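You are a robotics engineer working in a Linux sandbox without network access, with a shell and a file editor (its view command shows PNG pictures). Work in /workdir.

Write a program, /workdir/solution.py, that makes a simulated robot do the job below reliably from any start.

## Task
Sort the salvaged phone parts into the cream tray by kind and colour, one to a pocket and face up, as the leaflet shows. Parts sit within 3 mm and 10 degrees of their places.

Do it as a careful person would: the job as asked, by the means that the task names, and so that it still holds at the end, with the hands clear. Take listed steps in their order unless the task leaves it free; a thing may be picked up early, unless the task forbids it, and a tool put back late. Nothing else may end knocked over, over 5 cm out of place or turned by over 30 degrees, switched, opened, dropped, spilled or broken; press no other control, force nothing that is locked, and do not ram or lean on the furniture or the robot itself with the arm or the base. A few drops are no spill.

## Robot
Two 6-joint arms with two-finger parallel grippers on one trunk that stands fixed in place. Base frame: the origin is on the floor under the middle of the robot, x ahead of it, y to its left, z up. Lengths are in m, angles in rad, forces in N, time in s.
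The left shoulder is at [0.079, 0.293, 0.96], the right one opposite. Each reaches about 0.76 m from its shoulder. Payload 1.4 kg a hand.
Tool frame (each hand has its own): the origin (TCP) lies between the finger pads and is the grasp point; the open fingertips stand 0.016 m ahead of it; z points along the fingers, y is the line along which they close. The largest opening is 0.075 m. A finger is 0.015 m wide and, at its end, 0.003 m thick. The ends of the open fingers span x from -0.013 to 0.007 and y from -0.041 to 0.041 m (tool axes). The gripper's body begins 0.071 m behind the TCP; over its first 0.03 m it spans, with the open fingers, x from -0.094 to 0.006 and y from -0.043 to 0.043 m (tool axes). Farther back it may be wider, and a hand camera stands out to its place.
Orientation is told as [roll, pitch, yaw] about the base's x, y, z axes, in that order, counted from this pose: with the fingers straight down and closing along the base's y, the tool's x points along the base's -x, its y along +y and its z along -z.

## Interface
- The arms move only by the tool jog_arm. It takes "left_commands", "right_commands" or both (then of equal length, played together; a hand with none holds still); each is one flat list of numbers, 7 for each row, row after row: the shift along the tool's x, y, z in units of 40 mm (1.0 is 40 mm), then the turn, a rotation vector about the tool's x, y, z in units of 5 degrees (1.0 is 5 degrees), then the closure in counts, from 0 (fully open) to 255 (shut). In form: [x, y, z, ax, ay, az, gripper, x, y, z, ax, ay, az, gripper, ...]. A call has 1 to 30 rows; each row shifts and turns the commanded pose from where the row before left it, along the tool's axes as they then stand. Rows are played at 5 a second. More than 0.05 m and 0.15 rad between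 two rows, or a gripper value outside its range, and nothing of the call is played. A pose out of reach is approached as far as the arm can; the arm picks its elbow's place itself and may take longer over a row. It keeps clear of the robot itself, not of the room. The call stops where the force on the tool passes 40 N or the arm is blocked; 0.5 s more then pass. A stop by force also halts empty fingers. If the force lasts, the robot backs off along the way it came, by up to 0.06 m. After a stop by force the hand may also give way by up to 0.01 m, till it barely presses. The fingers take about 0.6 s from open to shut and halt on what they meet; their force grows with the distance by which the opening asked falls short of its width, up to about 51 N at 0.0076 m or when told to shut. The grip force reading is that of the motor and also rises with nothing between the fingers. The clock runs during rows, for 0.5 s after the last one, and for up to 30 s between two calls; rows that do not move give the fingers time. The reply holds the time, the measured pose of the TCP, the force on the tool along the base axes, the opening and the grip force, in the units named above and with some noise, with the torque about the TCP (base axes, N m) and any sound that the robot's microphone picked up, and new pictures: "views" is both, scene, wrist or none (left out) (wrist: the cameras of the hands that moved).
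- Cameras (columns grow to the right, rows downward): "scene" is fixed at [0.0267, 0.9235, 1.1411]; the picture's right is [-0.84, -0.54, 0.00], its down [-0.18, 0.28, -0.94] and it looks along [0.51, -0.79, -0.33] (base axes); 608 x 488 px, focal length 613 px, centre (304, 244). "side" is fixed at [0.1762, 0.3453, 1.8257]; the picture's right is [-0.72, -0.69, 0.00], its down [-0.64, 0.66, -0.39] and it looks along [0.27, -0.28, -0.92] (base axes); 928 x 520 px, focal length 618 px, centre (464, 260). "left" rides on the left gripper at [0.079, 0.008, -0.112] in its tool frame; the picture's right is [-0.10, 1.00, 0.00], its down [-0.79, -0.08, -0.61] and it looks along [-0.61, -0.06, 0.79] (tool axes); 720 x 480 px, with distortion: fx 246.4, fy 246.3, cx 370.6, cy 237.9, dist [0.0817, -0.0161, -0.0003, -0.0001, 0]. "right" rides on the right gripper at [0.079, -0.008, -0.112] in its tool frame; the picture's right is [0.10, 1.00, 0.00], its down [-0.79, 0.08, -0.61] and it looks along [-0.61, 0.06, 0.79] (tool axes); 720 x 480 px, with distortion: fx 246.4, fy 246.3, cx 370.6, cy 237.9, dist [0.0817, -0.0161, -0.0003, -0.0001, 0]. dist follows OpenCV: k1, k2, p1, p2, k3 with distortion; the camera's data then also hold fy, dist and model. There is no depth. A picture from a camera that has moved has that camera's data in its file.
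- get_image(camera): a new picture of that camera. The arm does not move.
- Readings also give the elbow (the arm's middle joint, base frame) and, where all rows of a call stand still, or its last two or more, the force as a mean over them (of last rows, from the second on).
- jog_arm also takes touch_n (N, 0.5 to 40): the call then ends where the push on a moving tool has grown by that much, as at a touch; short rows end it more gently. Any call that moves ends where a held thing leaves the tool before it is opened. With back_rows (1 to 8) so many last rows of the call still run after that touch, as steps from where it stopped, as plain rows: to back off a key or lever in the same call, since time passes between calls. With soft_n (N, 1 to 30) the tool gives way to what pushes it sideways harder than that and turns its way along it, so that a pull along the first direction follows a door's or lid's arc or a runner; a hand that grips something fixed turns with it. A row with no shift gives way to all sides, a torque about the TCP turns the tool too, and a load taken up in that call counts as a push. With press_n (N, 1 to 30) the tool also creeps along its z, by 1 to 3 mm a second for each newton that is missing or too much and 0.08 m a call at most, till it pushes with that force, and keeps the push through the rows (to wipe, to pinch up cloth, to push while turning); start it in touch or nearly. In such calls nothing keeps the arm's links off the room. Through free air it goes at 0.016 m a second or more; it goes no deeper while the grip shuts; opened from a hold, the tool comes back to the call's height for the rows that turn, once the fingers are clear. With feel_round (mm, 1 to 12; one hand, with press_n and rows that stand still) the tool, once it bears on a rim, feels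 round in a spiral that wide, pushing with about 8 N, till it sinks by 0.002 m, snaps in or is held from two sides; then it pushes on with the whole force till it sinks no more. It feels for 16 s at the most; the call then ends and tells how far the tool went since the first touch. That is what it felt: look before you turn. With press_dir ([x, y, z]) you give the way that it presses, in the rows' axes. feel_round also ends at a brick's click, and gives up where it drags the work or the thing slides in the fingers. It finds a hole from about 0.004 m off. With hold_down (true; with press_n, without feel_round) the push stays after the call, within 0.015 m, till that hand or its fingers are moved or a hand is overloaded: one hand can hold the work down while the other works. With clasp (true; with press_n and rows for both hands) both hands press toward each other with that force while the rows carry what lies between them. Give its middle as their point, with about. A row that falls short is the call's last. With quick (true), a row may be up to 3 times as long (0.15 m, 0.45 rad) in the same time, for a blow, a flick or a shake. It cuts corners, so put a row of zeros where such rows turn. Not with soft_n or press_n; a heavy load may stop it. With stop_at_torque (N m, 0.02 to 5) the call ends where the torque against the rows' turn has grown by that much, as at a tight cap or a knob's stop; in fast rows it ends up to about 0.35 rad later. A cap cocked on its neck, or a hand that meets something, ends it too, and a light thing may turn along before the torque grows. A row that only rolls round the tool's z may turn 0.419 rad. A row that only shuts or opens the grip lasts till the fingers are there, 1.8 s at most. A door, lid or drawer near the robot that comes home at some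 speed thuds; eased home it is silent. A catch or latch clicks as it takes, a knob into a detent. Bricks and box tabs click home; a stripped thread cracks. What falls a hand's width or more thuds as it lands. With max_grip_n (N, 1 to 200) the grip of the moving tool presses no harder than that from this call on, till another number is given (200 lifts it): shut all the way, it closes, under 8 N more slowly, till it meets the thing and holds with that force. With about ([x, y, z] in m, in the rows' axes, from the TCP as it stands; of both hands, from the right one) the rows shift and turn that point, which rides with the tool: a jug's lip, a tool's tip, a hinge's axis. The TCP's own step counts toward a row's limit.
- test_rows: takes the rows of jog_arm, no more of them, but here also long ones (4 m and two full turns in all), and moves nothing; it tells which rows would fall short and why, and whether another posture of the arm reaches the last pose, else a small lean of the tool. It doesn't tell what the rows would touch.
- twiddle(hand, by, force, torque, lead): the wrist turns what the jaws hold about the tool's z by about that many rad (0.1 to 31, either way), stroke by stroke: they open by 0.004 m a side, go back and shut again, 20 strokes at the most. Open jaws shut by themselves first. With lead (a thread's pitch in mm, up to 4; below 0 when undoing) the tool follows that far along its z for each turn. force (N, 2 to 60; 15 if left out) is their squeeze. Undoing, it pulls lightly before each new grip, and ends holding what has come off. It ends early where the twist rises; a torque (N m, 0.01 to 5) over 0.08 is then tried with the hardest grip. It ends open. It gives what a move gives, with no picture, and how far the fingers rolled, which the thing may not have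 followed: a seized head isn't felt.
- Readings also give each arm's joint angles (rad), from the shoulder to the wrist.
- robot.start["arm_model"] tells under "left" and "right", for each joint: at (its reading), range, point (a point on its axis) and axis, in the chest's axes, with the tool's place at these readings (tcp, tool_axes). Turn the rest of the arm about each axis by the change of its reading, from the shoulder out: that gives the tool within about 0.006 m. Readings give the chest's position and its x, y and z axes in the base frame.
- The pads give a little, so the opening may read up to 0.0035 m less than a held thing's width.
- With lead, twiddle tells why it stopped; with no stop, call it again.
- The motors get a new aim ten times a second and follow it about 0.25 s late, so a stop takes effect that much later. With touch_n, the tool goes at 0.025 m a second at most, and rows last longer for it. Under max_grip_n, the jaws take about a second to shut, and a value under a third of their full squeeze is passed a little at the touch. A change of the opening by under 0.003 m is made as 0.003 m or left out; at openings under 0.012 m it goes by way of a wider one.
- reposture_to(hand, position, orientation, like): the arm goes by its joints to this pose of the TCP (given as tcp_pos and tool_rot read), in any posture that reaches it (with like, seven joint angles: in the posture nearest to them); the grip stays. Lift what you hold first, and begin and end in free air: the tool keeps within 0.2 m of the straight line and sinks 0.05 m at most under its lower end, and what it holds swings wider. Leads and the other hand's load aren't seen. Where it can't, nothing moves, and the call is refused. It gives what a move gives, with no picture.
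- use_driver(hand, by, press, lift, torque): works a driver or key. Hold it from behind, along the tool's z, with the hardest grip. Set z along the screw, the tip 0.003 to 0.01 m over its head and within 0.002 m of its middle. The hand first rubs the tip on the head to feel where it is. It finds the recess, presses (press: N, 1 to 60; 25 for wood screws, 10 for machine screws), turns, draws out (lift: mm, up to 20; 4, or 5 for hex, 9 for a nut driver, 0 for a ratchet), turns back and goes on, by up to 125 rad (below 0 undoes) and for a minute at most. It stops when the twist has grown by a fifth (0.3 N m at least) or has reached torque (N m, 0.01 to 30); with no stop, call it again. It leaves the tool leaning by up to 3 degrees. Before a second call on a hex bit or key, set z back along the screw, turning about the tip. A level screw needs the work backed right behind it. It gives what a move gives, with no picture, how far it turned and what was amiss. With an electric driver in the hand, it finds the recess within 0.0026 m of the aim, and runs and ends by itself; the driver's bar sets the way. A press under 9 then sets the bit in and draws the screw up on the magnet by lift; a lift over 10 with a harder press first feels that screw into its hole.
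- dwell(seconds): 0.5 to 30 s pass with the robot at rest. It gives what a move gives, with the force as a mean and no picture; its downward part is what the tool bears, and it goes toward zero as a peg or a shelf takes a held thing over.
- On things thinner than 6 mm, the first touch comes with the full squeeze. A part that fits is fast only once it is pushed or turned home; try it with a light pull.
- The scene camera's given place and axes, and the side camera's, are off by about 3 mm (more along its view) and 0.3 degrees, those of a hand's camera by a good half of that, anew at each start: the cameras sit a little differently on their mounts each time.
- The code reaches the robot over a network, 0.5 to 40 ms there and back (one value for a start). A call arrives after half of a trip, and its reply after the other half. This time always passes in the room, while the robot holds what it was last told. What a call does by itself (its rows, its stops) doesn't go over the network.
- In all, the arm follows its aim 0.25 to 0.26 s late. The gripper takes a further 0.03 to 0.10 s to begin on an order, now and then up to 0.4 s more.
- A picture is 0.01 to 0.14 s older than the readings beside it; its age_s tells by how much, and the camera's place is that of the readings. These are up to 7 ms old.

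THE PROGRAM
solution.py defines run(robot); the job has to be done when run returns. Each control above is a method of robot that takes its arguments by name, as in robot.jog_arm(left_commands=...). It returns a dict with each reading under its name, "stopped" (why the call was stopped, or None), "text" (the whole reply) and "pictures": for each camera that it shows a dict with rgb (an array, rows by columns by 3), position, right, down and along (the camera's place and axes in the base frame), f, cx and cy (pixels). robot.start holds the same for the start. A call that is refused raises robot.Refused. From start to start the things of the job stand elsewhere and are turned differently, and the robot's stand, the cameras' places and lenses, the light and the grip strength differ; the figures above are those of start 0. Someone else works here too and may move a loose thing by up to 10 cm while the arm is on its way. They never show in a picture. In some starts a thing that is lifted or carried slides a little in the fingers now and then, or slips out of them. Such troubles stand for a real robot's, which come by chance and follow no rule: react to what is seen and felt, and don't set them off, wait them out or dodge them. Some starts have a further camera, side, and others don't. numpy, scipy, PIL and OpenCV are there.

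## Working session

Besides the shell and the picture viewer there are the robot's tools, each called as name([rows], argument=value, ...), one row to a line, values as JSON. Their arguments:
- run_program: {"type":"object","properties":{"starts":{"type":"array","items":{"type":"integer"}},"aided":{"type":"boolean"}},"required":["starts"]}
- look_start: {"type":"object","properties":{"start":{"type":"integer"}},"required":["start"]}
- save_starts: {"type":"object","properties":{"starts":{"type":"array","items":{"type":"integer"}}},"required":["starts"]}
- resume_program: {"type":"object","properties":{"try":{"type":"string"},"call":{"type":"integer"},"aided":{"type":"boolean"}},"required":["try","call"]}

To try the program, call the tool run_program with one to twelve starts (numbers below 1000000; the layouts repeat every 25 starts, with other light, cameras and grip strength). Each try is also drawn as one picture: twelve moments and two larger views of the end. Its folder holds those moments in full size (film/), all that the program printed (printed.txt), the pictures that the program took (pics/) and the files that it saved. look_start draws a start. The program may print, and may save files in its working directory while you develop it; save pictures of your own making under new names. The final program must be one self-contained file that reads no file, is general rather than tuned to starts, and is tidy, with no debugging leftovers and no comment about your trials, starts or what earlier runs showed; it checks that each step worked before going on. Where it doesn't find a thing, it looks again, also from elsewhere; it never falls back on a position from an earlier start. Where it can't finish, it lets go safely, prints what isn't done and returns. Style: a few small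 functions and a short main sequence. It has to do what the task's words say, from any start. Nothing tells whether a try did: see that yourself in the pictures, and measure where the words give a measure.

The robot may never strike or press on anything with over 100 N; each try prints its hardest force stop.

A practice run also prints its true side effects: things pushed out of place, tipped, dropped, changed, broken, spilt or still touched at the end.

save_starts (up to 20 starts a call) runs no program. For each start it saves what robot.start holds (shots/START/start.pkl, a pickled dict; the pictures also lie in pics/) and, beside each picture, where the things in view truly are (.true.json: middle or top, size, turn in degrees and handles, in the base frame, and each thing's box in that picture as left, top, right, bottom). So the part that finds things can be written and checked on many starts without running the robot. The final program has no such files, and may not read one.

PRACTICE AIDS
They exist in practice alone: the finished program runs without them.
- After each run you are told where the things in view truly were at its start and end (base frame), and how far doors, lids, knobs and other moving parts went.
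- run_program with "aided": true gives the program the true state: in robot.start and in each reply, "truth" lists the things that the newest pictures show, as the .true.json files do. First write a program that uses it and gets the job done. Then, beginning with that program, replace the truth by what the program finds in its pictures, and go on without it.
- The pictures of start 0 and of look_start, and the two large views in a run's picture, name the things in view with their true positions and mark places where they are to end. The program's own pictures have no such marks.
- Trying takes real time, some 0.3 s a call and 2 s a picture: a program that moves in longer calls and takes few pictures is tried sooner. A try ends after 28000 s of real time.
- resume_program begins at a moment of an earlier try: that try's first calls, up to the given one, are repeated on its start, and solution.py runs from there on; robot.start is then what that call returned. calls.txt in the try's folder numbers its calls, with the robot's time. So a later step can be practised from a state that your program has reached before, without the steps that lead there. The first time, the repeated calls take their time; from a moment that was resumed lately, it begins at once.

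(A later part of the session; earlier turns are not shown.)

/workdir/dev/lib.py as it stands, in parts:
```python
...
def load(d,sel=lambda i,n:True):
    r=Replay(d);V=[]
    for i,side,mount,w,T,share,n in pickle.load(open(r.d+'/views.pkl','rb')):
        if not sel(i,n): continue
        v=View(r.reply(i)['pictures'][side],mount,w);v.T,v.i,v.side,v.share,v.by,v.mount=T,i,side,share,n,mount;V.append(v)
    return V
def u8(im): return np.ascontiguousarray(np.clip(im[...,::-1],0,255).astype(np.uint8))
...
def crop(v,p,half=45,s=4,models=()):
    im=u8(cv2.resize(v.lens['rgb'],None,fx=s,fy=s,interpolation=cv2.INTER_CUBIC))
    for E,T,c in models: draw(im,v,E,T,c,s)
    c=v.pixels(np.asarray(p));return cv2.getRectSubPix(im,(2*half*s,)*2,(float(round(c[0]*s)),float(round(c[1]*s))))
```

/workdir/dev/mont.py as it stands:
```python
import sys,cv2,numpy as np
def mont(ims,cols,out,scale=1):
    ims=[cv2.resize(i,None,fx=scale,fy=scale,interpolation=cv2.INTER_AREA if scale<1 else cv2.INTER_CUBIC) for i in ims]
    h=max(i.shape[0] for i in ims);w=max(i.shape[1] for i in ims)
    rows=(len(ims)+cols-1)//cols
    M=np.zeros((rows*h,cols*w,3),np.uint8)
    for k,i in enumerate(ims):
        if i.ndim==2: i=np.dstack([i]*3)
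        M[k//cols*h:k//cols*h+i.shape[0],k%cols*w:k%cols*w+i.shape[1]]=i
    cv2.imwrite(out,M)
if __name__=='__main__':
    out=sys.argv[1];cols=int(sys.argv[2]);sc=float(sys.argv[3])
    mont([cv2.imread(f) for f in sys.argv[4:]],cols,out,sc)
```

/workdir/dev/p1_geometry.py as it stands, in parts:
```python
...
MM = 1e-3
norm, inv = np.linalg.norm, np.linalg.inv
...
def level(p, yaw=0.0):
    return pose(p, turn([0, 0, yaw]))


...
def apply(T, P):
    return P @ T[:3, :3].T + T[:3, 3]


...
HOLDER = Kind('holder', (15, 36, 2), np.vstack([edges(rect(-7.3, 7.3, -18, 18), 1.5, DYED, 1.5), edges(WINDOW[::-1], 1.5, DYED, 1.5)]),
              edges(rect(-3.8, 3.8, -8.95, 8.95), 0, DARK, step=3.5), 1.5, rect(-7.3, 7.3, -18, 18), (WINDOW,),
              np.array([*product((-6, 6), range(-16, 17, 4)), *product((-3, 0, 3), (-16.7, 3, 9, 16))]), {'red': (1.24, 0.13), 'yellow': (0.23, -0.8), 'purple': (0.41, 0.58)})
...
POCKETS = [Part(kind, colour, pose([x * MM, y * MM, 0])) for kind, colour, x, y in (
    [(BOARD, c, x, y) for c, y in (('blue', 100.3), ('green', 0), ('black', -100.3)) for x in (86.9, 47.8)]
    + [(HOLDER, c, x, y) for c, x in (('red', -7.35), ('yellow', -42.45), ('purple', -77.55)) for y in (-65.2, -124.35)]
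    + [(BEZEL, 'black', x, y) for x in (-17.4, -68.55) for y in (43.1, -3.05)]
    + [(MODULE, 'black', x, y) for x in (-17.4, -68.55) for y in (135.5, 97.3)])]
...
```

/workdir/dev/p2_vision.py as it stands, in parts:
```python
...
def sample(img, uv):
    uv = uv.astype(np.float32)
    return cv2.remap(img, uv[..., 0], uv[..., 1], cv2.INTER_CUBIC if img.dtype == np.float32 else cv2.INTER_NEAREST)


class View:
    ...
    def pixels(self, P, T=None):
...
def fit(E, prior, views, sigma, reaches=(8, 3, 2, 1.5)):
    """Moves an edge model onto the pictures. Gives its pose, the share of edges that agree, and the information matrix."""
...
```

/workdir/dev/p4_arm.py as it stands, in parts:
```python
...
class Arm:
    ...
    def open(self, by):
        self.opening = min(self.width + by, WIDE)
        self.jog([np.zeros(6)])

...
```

```bash
cd /workdir/runs/021_start26; grep -v "   seen\|settle True" notes.txt | sed 's/  */ /g; s/\[ /[/g' | cut -c1-150 | sed -n 151,330p
```

```text
356 SURVEY right
378 mats {'left': array([-49. , 285.5, 0. ]), 'right': array([-6.7, -313.3, -210.6])}
378 PLAN red holder [1.9 -266.3 3.6 -21.1 -20.1 -252.3] 0.63 ('right', 27, 0, 0) to [-7.3 -65.2 0. ] s 0.3
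380 locate holder red share 0.81 moved [-0.1 -0.2 -0.3 7.4] z 3.2 tilt 0.6 | loc 0.67 [1.5 2.3 2. ] view 379
382 locate holder red share 0.8 moved [0.3 -0.4 0.3 4.5] z 3.3 tilt 0.3 | loc 0.68 [1.9 2.4 2. ] view 381
385 shut 35.1 tip [3.1 -265.9 3.5]
388 obs 0.77 [1. 0.8 -0.8]
388 in hand [3.3 -0. 1.6 0.2 2.1 -0.5] 0.76 wide [3.5 1.3 4.2] 0.76 view 387
391 obs 0.77 [0.9 0.7 -0.6]
394 obs 0.77 [0.8 0.4 -1. ]
394 RELEASE red holder [0.1 -0.1 3.3 -25.6 -17.4 23.8] tip z 4.1
397 obs 0.73 [0.5 0.1 -1. ]
397 locate holder red share 0.66 moved [-0.6 0.3 0.3 30.6] z 0.3 tilt 0.4 | loc 0.73 [0.5 0.1 -1. ] view 396
397 LIES red holder [-0.6 0.1 0.3 -1.7 -7.2 54.2] seated
397 PLAN red holder [68.5 -280.2 2.6 -23.7 6.2 2941.6] 0.68 ('right', 32, 2, 2) to [-170. -10. -1570.8] s 1.2
399 locate holder red share 0.75 moved [-2.4 -1.6 -0.1 -6.7] z 2.5 tilt 0.3 | loc None view 398
401 locate holder red share 0.76 moved [-0. 0.2 -0.7 6.5] z 2.3 tilt 0.1 | loc None view 400
403 shut 35.5 tip [64.8 -281.5 0.1]
406 refind False share 0.3 1.1 s view 405
406 obs 0.3 [0.6 2.9 1.5]
406 in hand [0.3 0.2 0.2 -0.7 53.5 2.6] 0.62 wide [0.6 -0.2 60.5] 0.64 view 405
411 refind False share 0.28 1.1 s view 410
411 obs 0.28 [0.7 2.5 1.9]
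411 locate holder red share 0.86 moved [-2.5 -0.5 -3.4 -611.6] z -10.4 tilt 41.5 | loc 0.28 [0.7 2.5 1.9] view 410
411 LIES red holder [-2.7 -0.5 -3.4 -706.9 -207.1 -609.8] False
411 PLAN red holder [-172.7 -10.5 -10.4 -426.2 -779.3 -2093.3] 0.69 ('left', 36, 2, 2) to [-170. -45. 1570.8] s 9.7
415 locate holder None share 0.0 moved [-1.8 -0.8 3.4 121.5] z -7.0 tilt 0.0 | loc 0.73 [0.2 1. 0.2] view 414
415 FAILED it is not there
416 locate holder None share 0.0 moved [-1.9 -0.9 3.4 121.5] z -7.0 tilt 0.0 | loc 0.73 [0.1 0.9 0. ] view 415
416 SURVEY left
438 mats {'left': array([-47., 286., 0.]), 'right': array([-6.7, -313.3, -210.6])}
439 SURVEY right
461 mats {'left': array([-47., 286., 0.]), 'right': array([-6.2, -313.5, -207.5])}
461 PLAN red holder [-182.6 -98.9 -6.1 -42.2 -6.8 -1612.7] 0.57 ('left', 43, 0, 0) to [-7.3 -124.4 0. ] s 0.4
464 locate holder red share 0.82 moved [0.2 0.2 -0.8 0.6] z -7.0 tilt 0.2 | loc 0.9 [-1.3 1. -1.4] view 463
466 locate holder None share 0.83 moved [-0.6 0. 0.2 -4.9] z -6.8 tilt 0.2 | loc None view 465
470 shut 35.5 tip [-182.6 -99.7 -7. ]
474 obs 0.79 [0.3 1.5 -1.6]
474 in hand [0.2 0.1 0.1 1.2 -0.4 -0.9] 0.72 wide [1.1 -1.4 4.5] 0.73 view 473
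477 obs 0.88 [0.4 1.4 -1.7]
485 obs 0.86 [0.6 1.6 -1.7]
485 RELEASE red holder [0.2 -0.4 4.9 0.3 18.1 0.6] tip z 5.2
488 obs 0.69 [0.1 2. -2.7]
488 locate holder red share 0.47 moved [-0.9 -0.4 0.2 20.4] z 0.2 tilt 0.4 | loc 0.69 [0.1 2. -2.7] view 487
488 LIES red holder [-0.7 -0.7 0.2 -6.7 -2.3 21. ] seated
488 PLAN yellow holder [-17.4 -359.7 3.3 -46.3 -66.4 2906.8] 0.53 ('right', 22, 2, 2) to [-170. -10. -1570.8] s 1.2
492 locate holder yellow share 0.58 moved [-1.5 -0.5 -0.3 -24.3] z 3.0 tilt 0.1 | loc None view 491
494 locate holder yellow share 0.51 moved [-0.6 0.1 0. -3.7] z 3.0 tilt 0.2 | loc None view 493
498 shut 35.1 tip [-21.7 -360.1 -0.1]
501 obs 0.74 [0.6 -0.8 -1.3]
501 in hand [0.5 0.1 0.6 4.8 89.7 -7.1] 0.54 wide [0.7 0.3 98.9] 0.55 view 500
506 obs 0.77 [-0.5 0.1 -1.5]
506 locate holder yellow share 0.58 moved [-1.8 3.5 -1.7 -133.7] z -8.7 tilt 8.5 | loc 0.77 [-0.5 0.1 -1.5] view 505
506 LIES yellow holder [-1.1 4.1 -1.7 -74.7 -128.8 -128.7] False
506 PLAN yellow holder [-171.1 -5.9 -8.7 43.2 -162.7 -1696.3] 0.47 ('left', 27, 0, 0) to [-42.5 -65.2 0. ] s 0.4
509 locate holder yellow share 0.85 moved [-1.1 0.8 2.1 109.2] z -6.6 tilt 0.7 | loc 0.76 [-1.3 1.8 -0.4] view 508
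511 locate holder yellow share 0.84 moved [0.2 -0.7 0.1 -0. ] z -6.9 tilt 0.4 | loc 0.86 [-0.4 -0.1 -1.2] view 510
514 shut 35.1 tip [-170.3 -4.4 -5.6]
517 obs 0.75 [-0.4 1.3 -1. ]
517 in hand [-0.3 -0.1 -0.4 9.5 -43.3 -15.1] 0.38 wide [-4.8 3.6 218. ] 0.48 view 516
520 obs 0.71 [0. 1.6 -0.9]
524 obs 0.72 [-0.5 0.9 -1.3]
528 obs 0.73 [-0.3 1.4 -1.1]
533 obs 0.72 [-0.2 1.4 -1.4]
533 RELEASE yellow holder [0.3 0.2 2.9 -31.9 -53.1 56.5] tip z 3.6
536 obs 0.74 [-0.7 1.5 -1.6]
536 locate holder yellow share 0.58 moved [-1.5 2.3 0.2 -49. ] z 0.2 tilt 0.5 | loc 0.74 [-0.7 1.5 -1.6] view 535
536 LIES yellow holder [-1.2 2.5 0.2 -1.5 -8. 6.7] NOT SEATED
536 PLAN yellow holder [-43.7 -62.7 0.2 -1.5 -8. 6.7] 0.47 ('right', 22, 0, 0) to [-42.5 -65.2 0. ] s 0.5
540 locate holder yellow share 0.56 moved [0.6 -0. -0.1 -48. ] z 0.1 tilt 0.4 | loc 0.76 [-0.1 0.3 -1.3] view 539
542 locate holder yellow share 0.52 moved [-0. 0. 0.1 -10.9] z 0.2 tilt 0.5 | loc 0.74 [0.3 0.9 -0.7] view 541
545 shut 0.0 tip [-43.8 -58.8 7.6]
545 FAILED the fingers missed it
548 TRAY MOVED [-0.5 -4.8 0. 0. 0. 5.1]
548 locate holder yellow share 0.53 moved [-0.3 -3.5 0.1 46.4] z 0.3 tilt 0.6 | loc 0.72 [0.2 5. -1.1] view 547
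548 PLAN yellow holder [-168. 330.8 3.7 11.9 -4.6 -371.3] 0.41 ('left', 39, 0, 0) to [-42.3 -129.3 5.1] s 0.4
553 locate holder yellow share 0.48 moved [-2.6 1.5 -0.7 -7.6] z 3.0 tilt 0.3 | loc None view 552
556 locate holder None share 0.62 moved [-0.2 -0.6 2.3 -605.9] z 5.3 tilt 23.6 | loc None view 555
572 settle False 16 [-1.6 -0.4 -0.5 68.5 -499.7 93.2]
572 FAILED the hand did not settle
574 locate holder yellow share 0.61 moved [1.5 0.4 -3.2 655.7] z 2.1 tilt 4.1 | loc None view 573
574 PLAN yellow holder [-169.3 332.1 2.1 67.6 25.2 -312.4] 0.48 ('left', 39, 0, 0) to [-42.3 -129.3 5.1] s 0.4
577 locate holder yellow share 0.62 moved [-3.3 0.6 -2. 418.7] z 0.0 tilt 31.8 | loc None view 576
593 settle False 16 [-3.3 0.7 -0.1 -7.4 -242.5 -41.5]
593 FAILED the hand did not settle
595 refind False share 0.41 1.1 s view 594
595 locate holder yellow share 0.56 moved [2.4 7.2 -1. -41.5] z -0.9 tilt 46.7 | loc 0.41 [0.2 0.3 2.4] view 594
595 PLAN yellow holder [-170.2 339.9 -0.9 331.8 744.7 47.8] 0.45 ('left', 43, 0, 0) to [-42.3 -129.3 5.1] s 0.4
597 locate holder yellow share 0.62 moved [0.6 -8.2 5.4 -398.4] z 4.5 tilt 0.3 | loc 0.93 [0.6 1. 0.4] view 596
613 settle False 16 [2.2 0.8 1.3 -57.9 153.4 -49. ]
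613 FAILED the hand did not settle
615 locate holder yellow share 0.63 moved [-3.9 4.5 -3.1 477. ] z -0.1 tilt 34.9 | loc None view 614
615 PLAN yellow holder [-173.4 336.3 -0.1 253. 555.3 117.8] 0.5 ('left', 39, 0, 0) to [-42.3 -129.3 5.1] s 0.4
617 locate holder yellow share 0.5 moved [3.6 -5. 4.3 -460. ] z 4.2 tilt 0.3 | loc 0.71 [-0.1 0.9 0.5] view 616
633 settle False 16 [2. 1. -0.3 -80.7 199.1 -57.1]
633 FAILED the hand did not settle
635 locate holder yellow share 0.61 moved [-10.5 7. 6. 460. ] z 9.0 tilt 40.5 | loc 0.67 [0.8 0.2 0.3] view 634
635 PLAN yellow holder [-180.2 338.3 9. 305. 638.7 121.4] 0.49 ('left', 39, 0, 0) to [-42.3 -129.3 5.1] s 0.4
637 locate holder yellow share 0.59 moved [12.5 -1.9 -5.6 -492.4] z 3.5 tilt 21.1 | loc 0.86 [0.4 1.3 0.7] view 636
644 locate holder yellow share 0.61 moved [-3.2 -1.9 0.4 243.9] z 3.9 tilt 3.2 | loc None view 643
660 settle False 16 [3.5 0.1 1. -111.9 383.1 -95.9]
660 FAILED the hand did not settle
662 refind False share 0.42 0.9 s view 661
662 locate holder yellow share 0.41 moved [2.2 -0.7 -0. -113.7] z 3.0 tilt 0.3 | loc 0.42 [0.7 1.2 1. ] view 661
662 SURVEY left
685 mats {'left': array([-47.8, 285.6, -5. ]), 'right': array([-6.2, -313.5, -207.5])}
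686 SURVEY right
708 mats {'left': array([-47.8, 285.6, -5. ]), 'right': array([-6.8, -313.1, -206.7])}
708 PLAN yellow holder [-168.3 331.7 3.8 5.4 -0.2 -375.3] 0.41 ('left', 39, 0, 0) to [-42.3 -129.3 5.1] s 0.8
712 locate holder None share 0.6 moved [-0.8 -0.4 1.9 -663.8] z 5.7 tilt 28.0 | loc None view 711
728 settle False 16 [-1.9 -0.6 -0.9 32.4 -142.4 19.6]
728 FAILED the hand did not settle
730 locate holder yellow share 0.66 moved [0.6 0.3 -1.7 710.2] z 4.0 tilt 6.6 | loc 0.55 [0.3 1.2 1.1] view 729
730 PLAN yellow holder [-168.4 331.5 4. 111.4 -28.2 -302. ] 0.53 ('left', 39, 0, 0) to [-42.3 -129.3 5.1] s 1.5
732 locate holder yellow share 0.56 moved [-0.6 2.3 -3.9 533.5] z 0.1 tilt 31.5 | loc None view 731
748 settle False 16 [-6.1 1.2 -5.7 4.3 -225. -57.1]
748 FAILED the hand did not settle
750 refind False share 0.41 2.3 s view 749
750 locate holder yellow share 0.55 moved [-0.3 -1.2 4.7 -550.8] z 4.7 tilt 0.3 | loc 0.41 [0.2 0.6 1.6] view 749
750 PLAN yellow holder [-169.3 332.6 4.7 5.8 1.8 -349.4] 0.44 ('left', 39, 0, 0) to [-42.3 -129.3 5.1] s 0.8
753 locate holder yellow share 0.49 moved [2.1 0.7 -2. -19.1] z 2.7 tilt 0.3 | loc None view 752
756 locate holder None share 0.6 moved [0.9 -1.4 2.3 -539.8] z 5.3 tilt 21.8 | loc None view 755
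772 settle False 16 [-1.3 -0.2 0.2 63.1 -471.4 100.3]
772 FAILED the hand did not settle
774 locate holder yellow share 0.59 moved [1.2 0.8 -3.9 589.5] z 1.4 tilt 2.6 | loc None view 773
774 PLAN purple holder [128.6 -293.5 3.3 -2.9 0.9 -410.1] 0.43 ('right', 39, 0, 0) to [-77.7 -70.3 5.1] s 0.8
778 locate holder purple share 0.66 moved [1.3 0.1 -0.9 8.9] z 2.5 tilt 0.3 | loc None view 777
783 locate holder purple share 0.61 moved [0.6 -0.5 -0.3 -10.8] z 2.7 tilt 0.4 | loc None view 782
785 shut 35.1 tip [131.1 -293.6 0.6]
788 obs 0.81 [0.8 -0.2 -0.1]
788 in hand [0.5 0.1 0.4 -9. 31. 15.6] 0.31 wide [-2.2 1. 377.6] 0.65 view 787
791 obs 0.77 [0.5 -0.2 0.3]
795 obs 0.71 [0.8 -0.3 0.4]
795 RELEASE purple holder [0.1 0.1 8.6 51.6 390. -16.2] tip z 5.9
798 obs 0.71 [0.6 -0.2 0.1]
798 locate holder purple share 0.63 moved [0.9 2.9 -0.2 21.1] z -0.2 tilt 0.6 | loc 0.71 [0.6 -0.2 0.1] view 797
798 LIES purple holder [1. 2.9 -0.2 -2.6 -9.7 -5. ] NOT SEATED
798 PLAN purple holder [-76.7 -67.4 -0.2 -2.6 -9.7 0.1] 0.51 ('right', 16, 0, 0) to [-77.7 -70.3 5.1] s 1.3
800 locate holder purple share 0.65 moved [-0.1 -0. 0.1 2.3] z -0.2 tilt 0.9 | loc 0.71 [0.5 -0. -0.4] view 799
802 locate holder purple share 0.72 moved [-0.1 -0.1 0. 8.9] z -0.1 tilt 0.9 | loc 0.69 [0.6 -0.4 -0.9] view 801
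807 shut 0.0 tip [-75.7 -64. 4.8]
807 FAILED the fingers missed it
810 TRAY MOVED [-1. -7.5 0. 0. 0. 23.7]
810 locate holder purple share 0.63 moved [-0.5 -0.8 0.7 -1. ] z 0.6 tilt 0.7 | loc 0.73 [-0.6 4.1 -1.3] view 809
810 PLAN purple holder [73.5 239.6 3.1 -13.6 -13.5 2879.5] 0.53 ('left', 27, 2, 2) to [-170. -10. 1570.8] s 3.5
813 locate holder purple share 0.74 moved [-1.3 1. -0.2 -2.5] z 2.9 tilt 0.3 | loc 0.62 [-1.5 0.5 0.7] view 812
815 locate holder purple share 0.68 moved [0.1 -0.1 -0.4 -3.2] z 2.6 tilt 0.1 | loc 0.62 [-1.2 0.7 1.4] view 814
817 shut 35.5 tip [70.3 241. -1.5]
820 obs 0.68 [-2.4 1.8 -1.2]
820 in hand [-2.4 0. -1.4 -13.9 -4.9 21.8] 0.82 wide [-3. -0.4 -12.6] 0.82 view 819
826 obs 0.68 [-2.2 1.7 -1.4]
826 locate holder purple share 0.87 moved [1.4 -0.5 0.2 8.3] z -6.8 tilt 0.7 | loc 0.68 [-2.2 1.7 -1.4] view 825
826 LIES purple holder [-0.8 0.8 0.2 -12.1 3. -4.6] False
826 PLAN purple holder [-170.8 -9.2 -6.8 -7.2 11.9 1566.2] 0.69 ('right', 16, 0, 0) to [-75.6 -133.7 23.7] s 1.2
829 locate holder purple share 0.63 moved [0. -1.2 0.1 9.1] z -6.7 tilt 0.6 | loc 0.74 [-0.5 0.4 -1.8] view 828
831 locate holder purple share 0.54 moved [-2.2 0.2 0.1 -0.8] z -6.9 tilt 0.5 | loc 0.78 [-0.8 0.8 -2.2] view 830
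834 shut 35.5 tip [-173.2 -11.5 -6.4]
837 obs 0.7 [-0.7 1.9 0.7]
837 in hand [-0.6 -0.1 -0.2 -2.3 -10.1 5.7] 0.75 wide [-0.8 0.1 -13. ] 0.75 view 836
839 obs 0.67 [0.2 1.5 0.2]
843 obs 0.67 [-1. 0.6 -0.9]
845 obs 0.68 [0.2 1.3 0.1]
847 obs 0.69 [0.3 1. -0.1]
847 RELEASE purple holder [0.3 -0.6 5.4 -3.8 -5.3 24. ] tip z 5.5
850 obs 0.69 [-0.7 0.9 0.4]
850 locate holder purple share 0.63 moved [-0.5 3.2 0.4 0.5] z 0.4 tilt 0.7 | loc 0.69 [-0.7 0.9 0.4] view 849
850 LIES purple holder [-0.1 2.7 0.4 -1.1 -11.7 24.4] NOT SEATED
850 PLAN purple holder [-75.7 -131. 0.4 -1.2 -11.7 48.1] 0.5 ('right', 8, 0, 0) to [-75.6 -133.7 23.7] s 2.0
852 locate holder purple share 0.65 moved [-0.1 -0.1 0.1 8.6] z 0.5 tilt 0.7 | loc 0.7 [-0.5 1.2 -0.2] view 851
854 locate holder purple share 0.64 moved [-0.3 0. 0.3 -5.2] z 0.8 tilt 0.7 | loc 0.68 [-0.2 0.8 0.3] view 853
858 shut 0.8 tip [-80.4 -126.2 3. ]
858 FAILED the fingers missed it
861 refind False share 0.27 1.6 s view 860
861 locate holder purple share 0.64 moved [3.9 -12.1 -0.5 2.2] z 0.3 tilt 0.8 | loc 0.27 [-3.3 -2. 0.2] view 860
861 PLAN purple holder [-72.1 -143.1 0.3 0.7 -14.6 53.7] 0.51 ('right', 16, 0, 0) to [-75.6 -133.7 23.7] s 0.7
863 refind False share 0.26 2.3 s view 862
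863 locate holder purple share 0.58 moved [-0.8 2.4 0.1 -2.5] z 0.4 tilt 0.9 | loc 0.26 [-1.7 -0.5 -0.9] view 862
865 refind False share 0.27 2.9 s view 864
865 locate holder purple share 0.58 moved [-0.2 0.8 -0.1 -9. ] z 0.3 tilt 0.7 | loc 0.27 [-0.7 -1.9 -0.5] view 864
871 shut 0.4 tip [-74.8 -139.4 1.8]
```

```bash
cd /workdir/dev; cat lib.py; ls ../runs/021_start26/pics | head -5; cd ../runs/021_start26; grep -v "   seen\|settle True" notes.txt | sed 's/  */ /g; s/\[ /[/g' | cut -c1-150 | awk '$1>900' | grep "PLAN bezel\|PLAN module\|bezel\|module\|CHECK\|FINAL\|TRAY\|END" | head -90
```

```text
import pickle,glob,time,sys,os
from mont import mont
from replay import Replay
exec(''.join(open(f).read() for f in sorted(glob.glob('/workdir/dev/p[0-9]_*.py'))))
np.set_printoptions(precision=1,suppress=True,linewidth=200)
def load(d,sel=lambda i,n:True):
    r=Replay(d);V=[]
    for i,side,mount,w,T,share,n in pickle.load(open(r.d+'/views.pkl','rb')):
        if not sel(i,n): continue
        v=View(r.reply(i)['pictures'][side],mount,w);v.T,v.i,v.side,v.share,v.by,v.mount=T,i,side,share,n,mount;V.append(v)
    return V
def u8(im): return np.ascontiguousarray(np.clip(im[...,::-1],0,255).astype(np.uint8))
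def stitch(V,z=.004,shape=(521,1021)):
    best=None
    for v in V:
        im,ok=v.from_above(np.array([0,0,z]),shape)
        xs,ys=((np.arange(n)-n//2)*MM for n in shape);D=v.T[:3,3]-np.stack(np.broadcast_arrays(xs[:,None],ys,z),-1)
        w=ok*D[...,2]/norm(D,axis=2)**3
        if best is None: best,out=w,im*ok[...,None]
        m=w>best;out[m]=im[m];best=np.maximum(best,w)
    return u8(out[::-1,::-1])
def draw(im,v,E,T,c=(0,255,0),s=1):
    P=E[:,:3].copy();facing=((apply(inv(T),v.T[:3,3])-P)*np.cross(E[:,3:6],[0,0,1])).sum(1)>0;P[:,2]-=facing*E[:,6]
    for p in v.pixels(apply(T,P)): cv2.circle(im,tuple(((p+.5)*s-.5).round().astype(int)),0 if s<3 else 1,c,-1)
def crop(v,p,half=45,s=4,models=()):
    im=u8(cv2.resize(v.lens['rgb'],None,fx=s,fy=s,interpolation=cv2.INTER_CUBIC))
    for E,T,c in models: draw(im,v,E,T,c,s)
    c=v.pixels(np.asarray(p));return cv2.getRectSubPix(im,(2*half*s,)*2,(float(round(c[0]*s)),float(round(c[1]*s))))
000_left.json
000_left.png
000_right.json
000_right.png
000_scene.json
943 TRAY MOVED [-1.2 -27.9 0. 0. 0. 85.6]
986 PLAN bezel [-109.5 238.3 2.4 19.3 0.8 230.4] 0.76 ('left', 22, 0, 0) to [-22.2 13.5 85.6] s 1.1
988 locate bezel black share 0.81 moved [-0.8 0. 0.7 12.2] z 3.1 tilt 0.7 | loc 0.89 [-1.4 -0.6 0.7] view 987
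991 locate bezel black share 0.78 moved [-0.4 0.3 0.2 -6.7] z 3.2 tilt 0.8 | loc 0.81 [-2.2 -0.4 0.9] view 990
1009 RELEASE bezel [0.2 0.1 5.2 24.6 -5.8 -1.2] tip z 3.5
1012 locate bezel black share 0.76 moved [-0.6 0.1 -0.3 5.3] z -0.3 tilt 0.4 | loc 0.56 [-1.5 -0.1 -0.9] view 1011
1012 LIES bezel [-0.4 0.1 -0.3 2.9 6.4 4.2] seated
1012 PLAN bezel [-58. -256.9 2.4 6.5 -2. 1137.3] 0.78 ('right', 27, 3, 0) to [-18.2 -32.5 85.6] s 1.0
1016 locate bezel black share 0.77 moved [-1.6 0.9 -0.2 5.4] z 2.1 tilt 1.0 | loc 0.42 [-0. -0.5 1.4] view 1015
1018 locate bezel black share 0.75 moved [-0.2 0.1 -0.7 7.2] z 2.3 tilt 1.2 | loc 0.41 [0.3 -0.6 1.9] view 1017
1030 RELEASE bezel [0.1 -0.1 7.4 -37. 6.4 1572.2] tip z 3.6
1033 locate bezel black share 0.7 moved [-0.4 -0.2 0.4 24.4] z 0.4 tilt 0.1 | loc 0.56 [-0.7 -1.4 -1.4] view 1032
1033 LIES bezel [-0.3 -0.3 0.4 2.8 0. 1597. ] seated
1033 PLAN bezel [-113.7 -245.6 3.2 6.4 3.9 1021.8] 0.8 ('right', 27, 3, 0) to [-73.1 9.1 85.6] s 1.1
1035 locate bezel black share 0.74 moved [-1.7 1.2 -1.1 29.8] z 2.1 tilt 1.0 | loc 0.42 [0.9 -0.4 1.6] view 1034
1037 locate bezel black share 0.72 moved [1.9 0.2 -0. -16.3] z 3.0 tilt 0.9 | loc 0.5 [1.7 -0.8 1.8] view 1036
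1049 RELEASE bezel [0.2 -0.5 4.1 33.6 16.1 1544.6] tip z 3.6
1052 locate bezel black share 0.78 moved [0.7 0.9 -0.1 16.7] z -0.1 tilt 0.2 | loc 0.56 [-0.4 -1.2 -2.2] view 1051
1052 LIES bezel [0.9 0.4 -0.1 3.8 1.6 1561.7] seated
1052 PLAN bezel [-138. -333.7 4.2 1.2 -5.8 10.1] 0.72 ('right', 22, 0, 0) to [-69.2 -36.8 85.6] s 1.1
1054 locate bezel black share 0.72 moved [-1.2 -0.7 -2.2 2. ] z 1.9 tilt 1.1 | loc 0.41 [0.3 2.2 2.5] view 1053
1056 locate bezel black share 0.75 moved [1.3 1.8 0.3 -1.5] z 3.3 tilt 0.7 | loc 0.45 [0.4 2.7 3.4] view 1055
1068 RELEASE bezel [0.4 0.3 10.7 -12.1 23.3 -12.7] tip z 4.8
1071 locate bezel black share 0.74 moved [-0.4 0.7 0.2 7.5] z 0.2 tilt 0.1 | loc 0.56 [-0.4 -1.2 -1.3] view 1070
1071 LIES bezel [-0.1 0.9 0.2 1.2 1. -5.1] seated
1071 PLAN module [-143.7 179.7 -6.5 90.5 -3.5 436.1] 0.77 ('left', 16, 3, 0) to [-30.1 105.6 85.6] s 1.1
1074 locate module black share 0.71 moved [1.1 -0.8 -0.3 17. ] z -6.8 tilt 0.3 | loc 0.6 [0.2 0.5 0.3] view 1073
1077 locate module black share 0.76 moved [-0.9 1.4 0.4 -4. ] z -6.6 tilt 9.7 | loc 0.51 [-1.1 0.5 -2. ] view 1076
1090 RELEASE module [-0.3 0.1 3.5 1.6 20.2 1576.6] tip z 5.9
1093 locate module black share 0.72 moved [0.2 0.1 0.2 -30.6] z 0.2 tilt 0.4 | loc 0.6 [-1.3 -0.2 0. ] view 1092
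1093 LIES module [-0.1 0.1 0.2 -6. -4.2 1545.9] seated
1093 PLAN module [-167.9 130.9 -7. -30.8 3.5 -16.8] 0.79 ('left', 16, 0, 0) to [-26.8 67.5 85.6] s 0.6
1095 locate module black share 0.82 moved [0.3 0.7 0.1 1.7] z -6.9 tilt 0.3 | loc 0.69 [-0.4 -1.5 -1.1] view 1094
1097 locate module black share 0.72 moved [0.4 0.2 0.2 3.7] z -6.8 tilt 0.2 | loc 0.65 [0.9 -2.2 -1.1] view 1096
1109 RELEASE module [0.1 -0.1 2. 4.9 -18.4 21.5] tip z 3.6
1112 locate module black share 0.71 moved [-0.1 0.3 0.1 -23.3] z 0.1 tilt 0.2 | loc 0.57 [-1.3 0.6 -0.6] view 1111
1112 LIES module [0. 0.2 0.1 -1.4 -3.6 -1.8] seated
1112 PLAN module [-126.3 286.4 -4.3 -41.2 3.1 104.9] 0.74 ('left', 8, 0, 0) to [-81. 101.2 85.6] s 0.6
1114 locate module black share 0.76 moved [0.3 0.7 0.3 -20.6] z -3.9 tilt 0.2 | loc 0.68 [-0.7 -0.1 0.2] view 1113
1117 locate module black share 0.64 moved [0.4 0.6 -0. 44.3] z -4.0 tilt 0.3 | loc 0.79 [-0.8 -0.4 0.6] view 1116
1132 RELEASE module [-0.3 0.4 2.5 -5.2 -33.8 -2.1] tip z 3.9
1135 locate module black share 0.68 moved [1.5 -1.3 -0.1 86.4] z -0.1 tilt 0.0 | loc 0.55 [-0.4 0.4 -0.8] view 1134
1135 LIES module [1.2 -0.9 -0.1 -0.3 0.3 84.2] seated
1135 PLAN module [-50.2 -377.6 -5.2 -47.5 -7.4 518. ] 0.61 ('right', 36, 3, 0) to [-77.8 63.1 85.6] s 1.1
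1138 locate module black share 0.67 moved [-0.9 2.5 1.1 49. ] z -4.1 tilt 0.1 | loc None view 1137
1140 locate module black share 0.67 moved [-0.6 0.8 0. -14.6] z -4.0 tilt 0.2 | loc None view 1139
1151 RELEASE module [-0.1 -0.5 5.9 -8.3 -35.7 1545.1] tip z 5.4
1154 locate module black share 0.66 moved [1.2 0.9 0.1 -1.4] z 0.1 tilt 0.3 | loc 0.56 [-0.4 -2. -3.2] view 1153
1154 LIES module [1.1 0.3 0.1 -4. -5. 1543.6] seated
1154 CHECK
1167 locate bezel black share 0.75 moved [0.2 -0.1 -0.1 -15.1] z -0.2 tilt 0.4 | loc 0.58 [-1.4 -0.2 -1.4] view 1164
1167 locate module black share 0.82 moved [0.6 -0.9 0.1 -3.2] z 0.2 tilt 7.1 | loc 0.51 [-1.2 -0.4 0.6] view 1162
1167 locate bezel black share 0.77 moved [0.4 -0.3 -0.4 -12.6] z -0.1 tilt 0.6 | loc 0.51 [-1.2 -0.4 0.6] view 1162
1167 locate module black share 0.73 moved [0.4 -1.8 0.3 -42.4] z 0.5 tilt 9.7 | loc 0.51 [-1.2 -0.4 0.6] view 1162
1167 locate bezel black share 0.66 moved [-0.3 -0.3 0.5 -18.5] z 0.2 tilt 1.0 | loc 0.51 [-1.2 -0.4 0.6] view 1162
1167 locate module black share 0.7 moved [0.2 -0.1 -0.1 -25.2] z -0.2 tilt 0.3 | loc 0.59 [-1. -0.7 -0.1] view 1160
1167 locate bezel black share 0.67 moved [0.4 -0.1 -0.4 -23.3] z -0.2 tilt 0.4 | loc 0.58 [-1.4 -0.2 -1.4] view 1164
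1167 locate module black share 0.69 moved [0.1 0.1 -0.2 53.1] z -0.1 tilt 0.3 | loc 0.59 [-1. -0.7 -0.1] view 1160
1167 locate module None share 0.36 moved [-0.2 4.8 0.1 21. ] z -0.1 tilt 0.1 | loc 0.51 [-1.2 -0.4 0.6] view 1162
1167 locate module None share 0.37 moved [7.5 -0.4 0.2 -49.6] z 0.1 tilt 0.1 | loc 0.47 [-0.7 0.4 0.3] view 1166
1167 locate module None share 0.3 moved [-0.9 -1.7 -0.8 -108. ] z -0.2 tilt 0.3 | loc 0.46 [-1.4 -0.8 2.6] view 1157
1167 locate module None share 0.34 moved [1.1 -0.7 -0.6 -69.6] z -0.0 tilt 0.2 | loc 0.57 [-0.4 0.2 0.9] view 1155
1167 locate module None share 0.48 moved [-6.1 -4.4 11. 9.8] z 10.7 tilt 35.5 | loc 0.57 [-0.4 0.2 0.9] view 1155
1167 locate module None share 0.48 moved [0.2 -0.8 1.2 500.2] z 0.9 tilt 26.8 | loc 0.58 [-1.4 -0.2 -1.4] view 1164
1167 locate module None share 0.41 moved [-17. -0.4 11.3 -452.8] z 11.7 tilt 35.0 | loc 0.47 [-0.7 0.4 0.3] view 1166
1167 locate module None share 0.39 moved [6.1 1.2 3.2 -343.4] z 3.6 tilt 20.6 | loc 0.46 [-1.4 -0.8 2.6] view 1157
1167 locate module None share 0.24 moved [-2.4 1.1 0.8 -8.6] z 0.1 tilt 0.1 | loc 0.51 [-1.2 -0.4 0.6] view 1162
1167 locate module None share 0.38 moved [-4.5 -5.6 0.3 -206.8] z -0.4 tilt 28.4 | loc 0.47 [-0.7 0.4 0.3] view 1166
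1167 locate module None share 0.52 moved [4.6 -1.5 1.3 -711.7] z 1.3 tilt 4.8 | loc 0.51 [-1.2 -0.4 0.6] view 1162
1167 locate module None share 0.44 moved [-17.5 -14. 10.9 49.8] z 10.9 tilt 33.4 | loc 0.47 [-0.7 0.4 0.3] view 1166
1167 locate module None share 0.26 moved [0.7 -2.6 0.6 -12.9] z 0.1 tilt 0.1 | loc 0.51 [-1.2 -0.4 0.6] view 1162
1167 locate module None share 0.3 moved [-2.2 -2.6 0.5 -29.3] z -0.0 tilt 0.3 | loc 0.47 [-0.7 0.4 0.3] view 1166
1167 locate module None share 0.46 moved [0.8 -2.6 2.3 -538.8] z 3.1 tilt 0.4 | loc 0.51 [-1.2 -0.4 0.6] view 1162
1167 locate module None share 0.53 moved [-19.8 -11. 8.6 -324.8] z 9.5 tilt 43.1 | loc 0.47 [-0.7 0.4 0.3] view 1166
1167 FINAL blue board blue board [-0.8 -0.4 -0.1 0. 1.6 7.4] 0.55 True
1167 FINAL blue board blue board [-0.5 -0.1 -0.2 -1.5 4.9 -4.5] 0.58 True
1167 FINAL green board green board [1.3 0.5 -0. 1.9 -15.4 2.5] 0.49 True
1167 FINAL green board green board [0.4 0.6 0. -0.5 -0.5 7.4] 0.54 True
1167 FINAL black board black board [-0.9 0. 0.2 -1.4 1.7 -3.8] 0.54 True
1167 FINAL black board black board [-1.2 -0.1 0.4 -2.6 -1.3 -4.4] 0.53 True
1167 FINAL red holder red holder [-1.8 0.5 0.9 0.1 -27.7 3.9] 0.47 True
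1167 FINAL red holder red holder [-1.2 -0.3 1.2 -6.2 -21.1 3.2] 0.53 True
1167 FINAL yellow holder yellow holder [-4.7 1.5 4. -59.8 29.9 -12.3] 0.45 False
1167 FINAL yellow holder red holder [33.8 2.7 1.2 -6.2 -21.1 3.2] 0.53 False
1167 FINAL purple holder purple holder [-0.2 2. 0.3 1.3 -10.5 2.3] 0.43 True
1167 FINAL purple holder purple holder [-0.2 -0.8 1. -3.7 -105.5 10.1] 0.56 False
1167 FINAL bezel bezel [-0.6 -0.2 0.2 -17. 6.2 -14.4] 0.53 True
1167 FINAL bezel bezel [0.1 -0.6 -0.1 -7.1 8. 1584.3] 0.61 True
1167 FINAL bezel bezel [1.2 0.3 -0.2 1. 6.9 1546.5] 0.6 True
1167 FINAL bezel bezel [0.4 0.8 -0.2 0.3 6.4 -28.3] 0.54 True
```

```bash
cd /workdir/dev; cat > k1.py <<'E'
from lib import *
ids=[396,535,539,797,849,851,487,1162]
V=load('021*',lambda i,n:i in ids)
sc=pickle.load(open(glob.glob('../runs/021*')[0]+'/scenes.pkl','rb'))
ims=[]
pk={396:6,535:8,539:8,797:10,849:11,851:11,487:7}
for v in V:
    if v.i not in pk: continue
    tray=[s for s in sc if s[0]<=v.i][-1][2]
    T=tray@POCKETS[pk[v.i]].T
    ims.append(crop(v,T[:3,3],40,5))
    ims.append(crop(v,T[:3,3],40,5,[(HOLDER.edges,T,(0,255,0))]))
cv2.imwrite('m1.png',mont(ims[:12],4))
E
rm -f m1.png; cat mont.py; python k1.py
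```

```text
import sys,cv2,numpy as np
def mont(ims,cols,out,scale=1):
    ims=[cv2.resize(i,None,fx=scale,fy=scale,interpolation=cv2.INTER_AREA if scale<1 else cv2.INTER_CUBIC) for i in ims]
    h=max(i.shape[0] for i in ims);w=max(i.shape[1] for i in ims)
    rows=(len(ims)+cols-1)//cols
    M=np.zeros((rows*h,cols*w,3),np.uint8)
    for k,i in enumerate(ims):
        if i.ndim==2: i=np.dstack([i]*3)
        M[k//cols*h:k//cols*h+i.shape[0],k%cols*w:k%cols*w+i.shape[1]]=i
    cv2.imwrite(out,M)
if __name__=='__main__':
    out=sys.argv[1];cols=int(sys.argv[2]);sc=float(sys.argv[3])
    mont([cv2.imread(f) for f in sys.argv[4:]],cols,out,sc)Traceback (most recent call last):
  File "/workdir/dev/k1.py", line 13, in <module>
    cv2.imwrite('m1.png',mont(ims[:12],4))
                         ~~~~^^^^^^^^^^^^
TypeError: mont() missing 1 required positional argument: 'out'
```

```bash
cd /workdir/dev; sed -i "s/cv2.imwrite('m1.png',mont(ims\[:12\],4))/mont(ims[:12],4,'m1.png')/" k1.py; python k1.py
```

```text
(no output)
```

View /workdir/dev/m1.png

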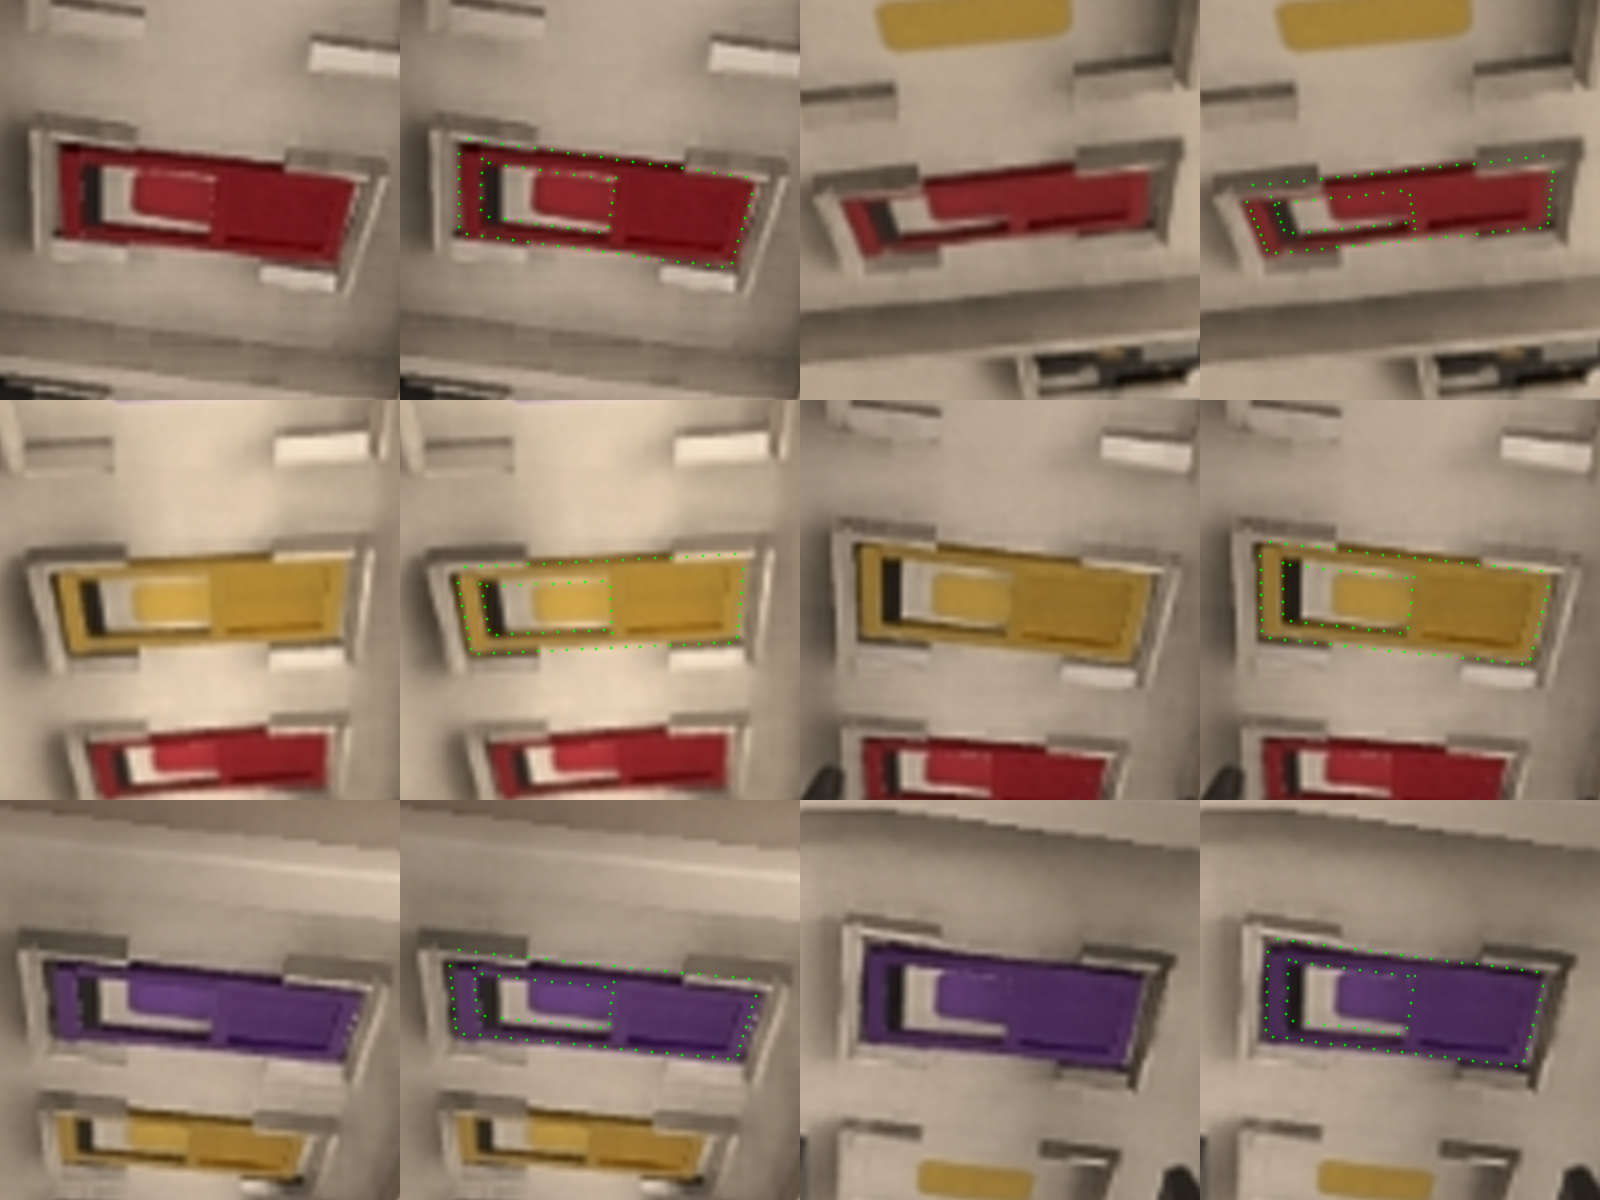

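```bash
cd /workdir/dev; cat > k2.py <<'E'
from lib import *
G={381:([2.1,-266.9,3.3],-.240),400:([66.1,-281.6,2.3],2.941),463:([-182.4,-98.7,-7],-1.612),508:([-172.2,-5.1,-6.8],-1.587),825:([-170.8,-9.2,-6.8],1.566),812:([72.2,240.6,2.9],2.877),551:0,552:([-170.6,332.3,3],-.379),555:([-170.6,332.3,3],-.379),573:([-170.6,332.3,3],-.379),539:([-42.45,-65.2,0],0),493:([-19.5,-360.1,3],2.879)}
V=load('021*',lambda i,n:i in G);ims=[]
for v in V:
    if not G[v.i]: continue
    p,a=G[v.i];T=level(np.array(p)*MM,a)
    T,s,_=fit(HOLDER.edges,T,[v],[.001,.001,.0003,.003,.003,.05],(5,3,2,1.5)) if v.i!=539 else (T,0,0)
    xs,ys=np.arange(12,-12,-.1),np.arange(24,-24,-.1)
    P=apply(T,np.stack(np.broadcast_arrays(xs[:,None],ys,1.5),-1)*MM)
    im=u8(sample(v.lens['rgb'].astype(np.float32),v.pixels(P)))
    for x in (-7.5,-5.5,5.5,7.5): im[int((12-x)*10),::6]=(0,255,0)
    for y in (-18,-15.5,-13,0,18): im[::6,int((24-y)*10)]=(0,255,0)
    e=apply(inv(T),v.T[:3,3])*1e3
    cv2.putText(im,f'{v.i} {s:.2f} eye {e.round()}',(3,14),0,.5,(255,255,255));ims.append(im)
mont(ims,3,'m1.png')
E
rm -f m1.png; python k2.py
```

```text
(no output)
```

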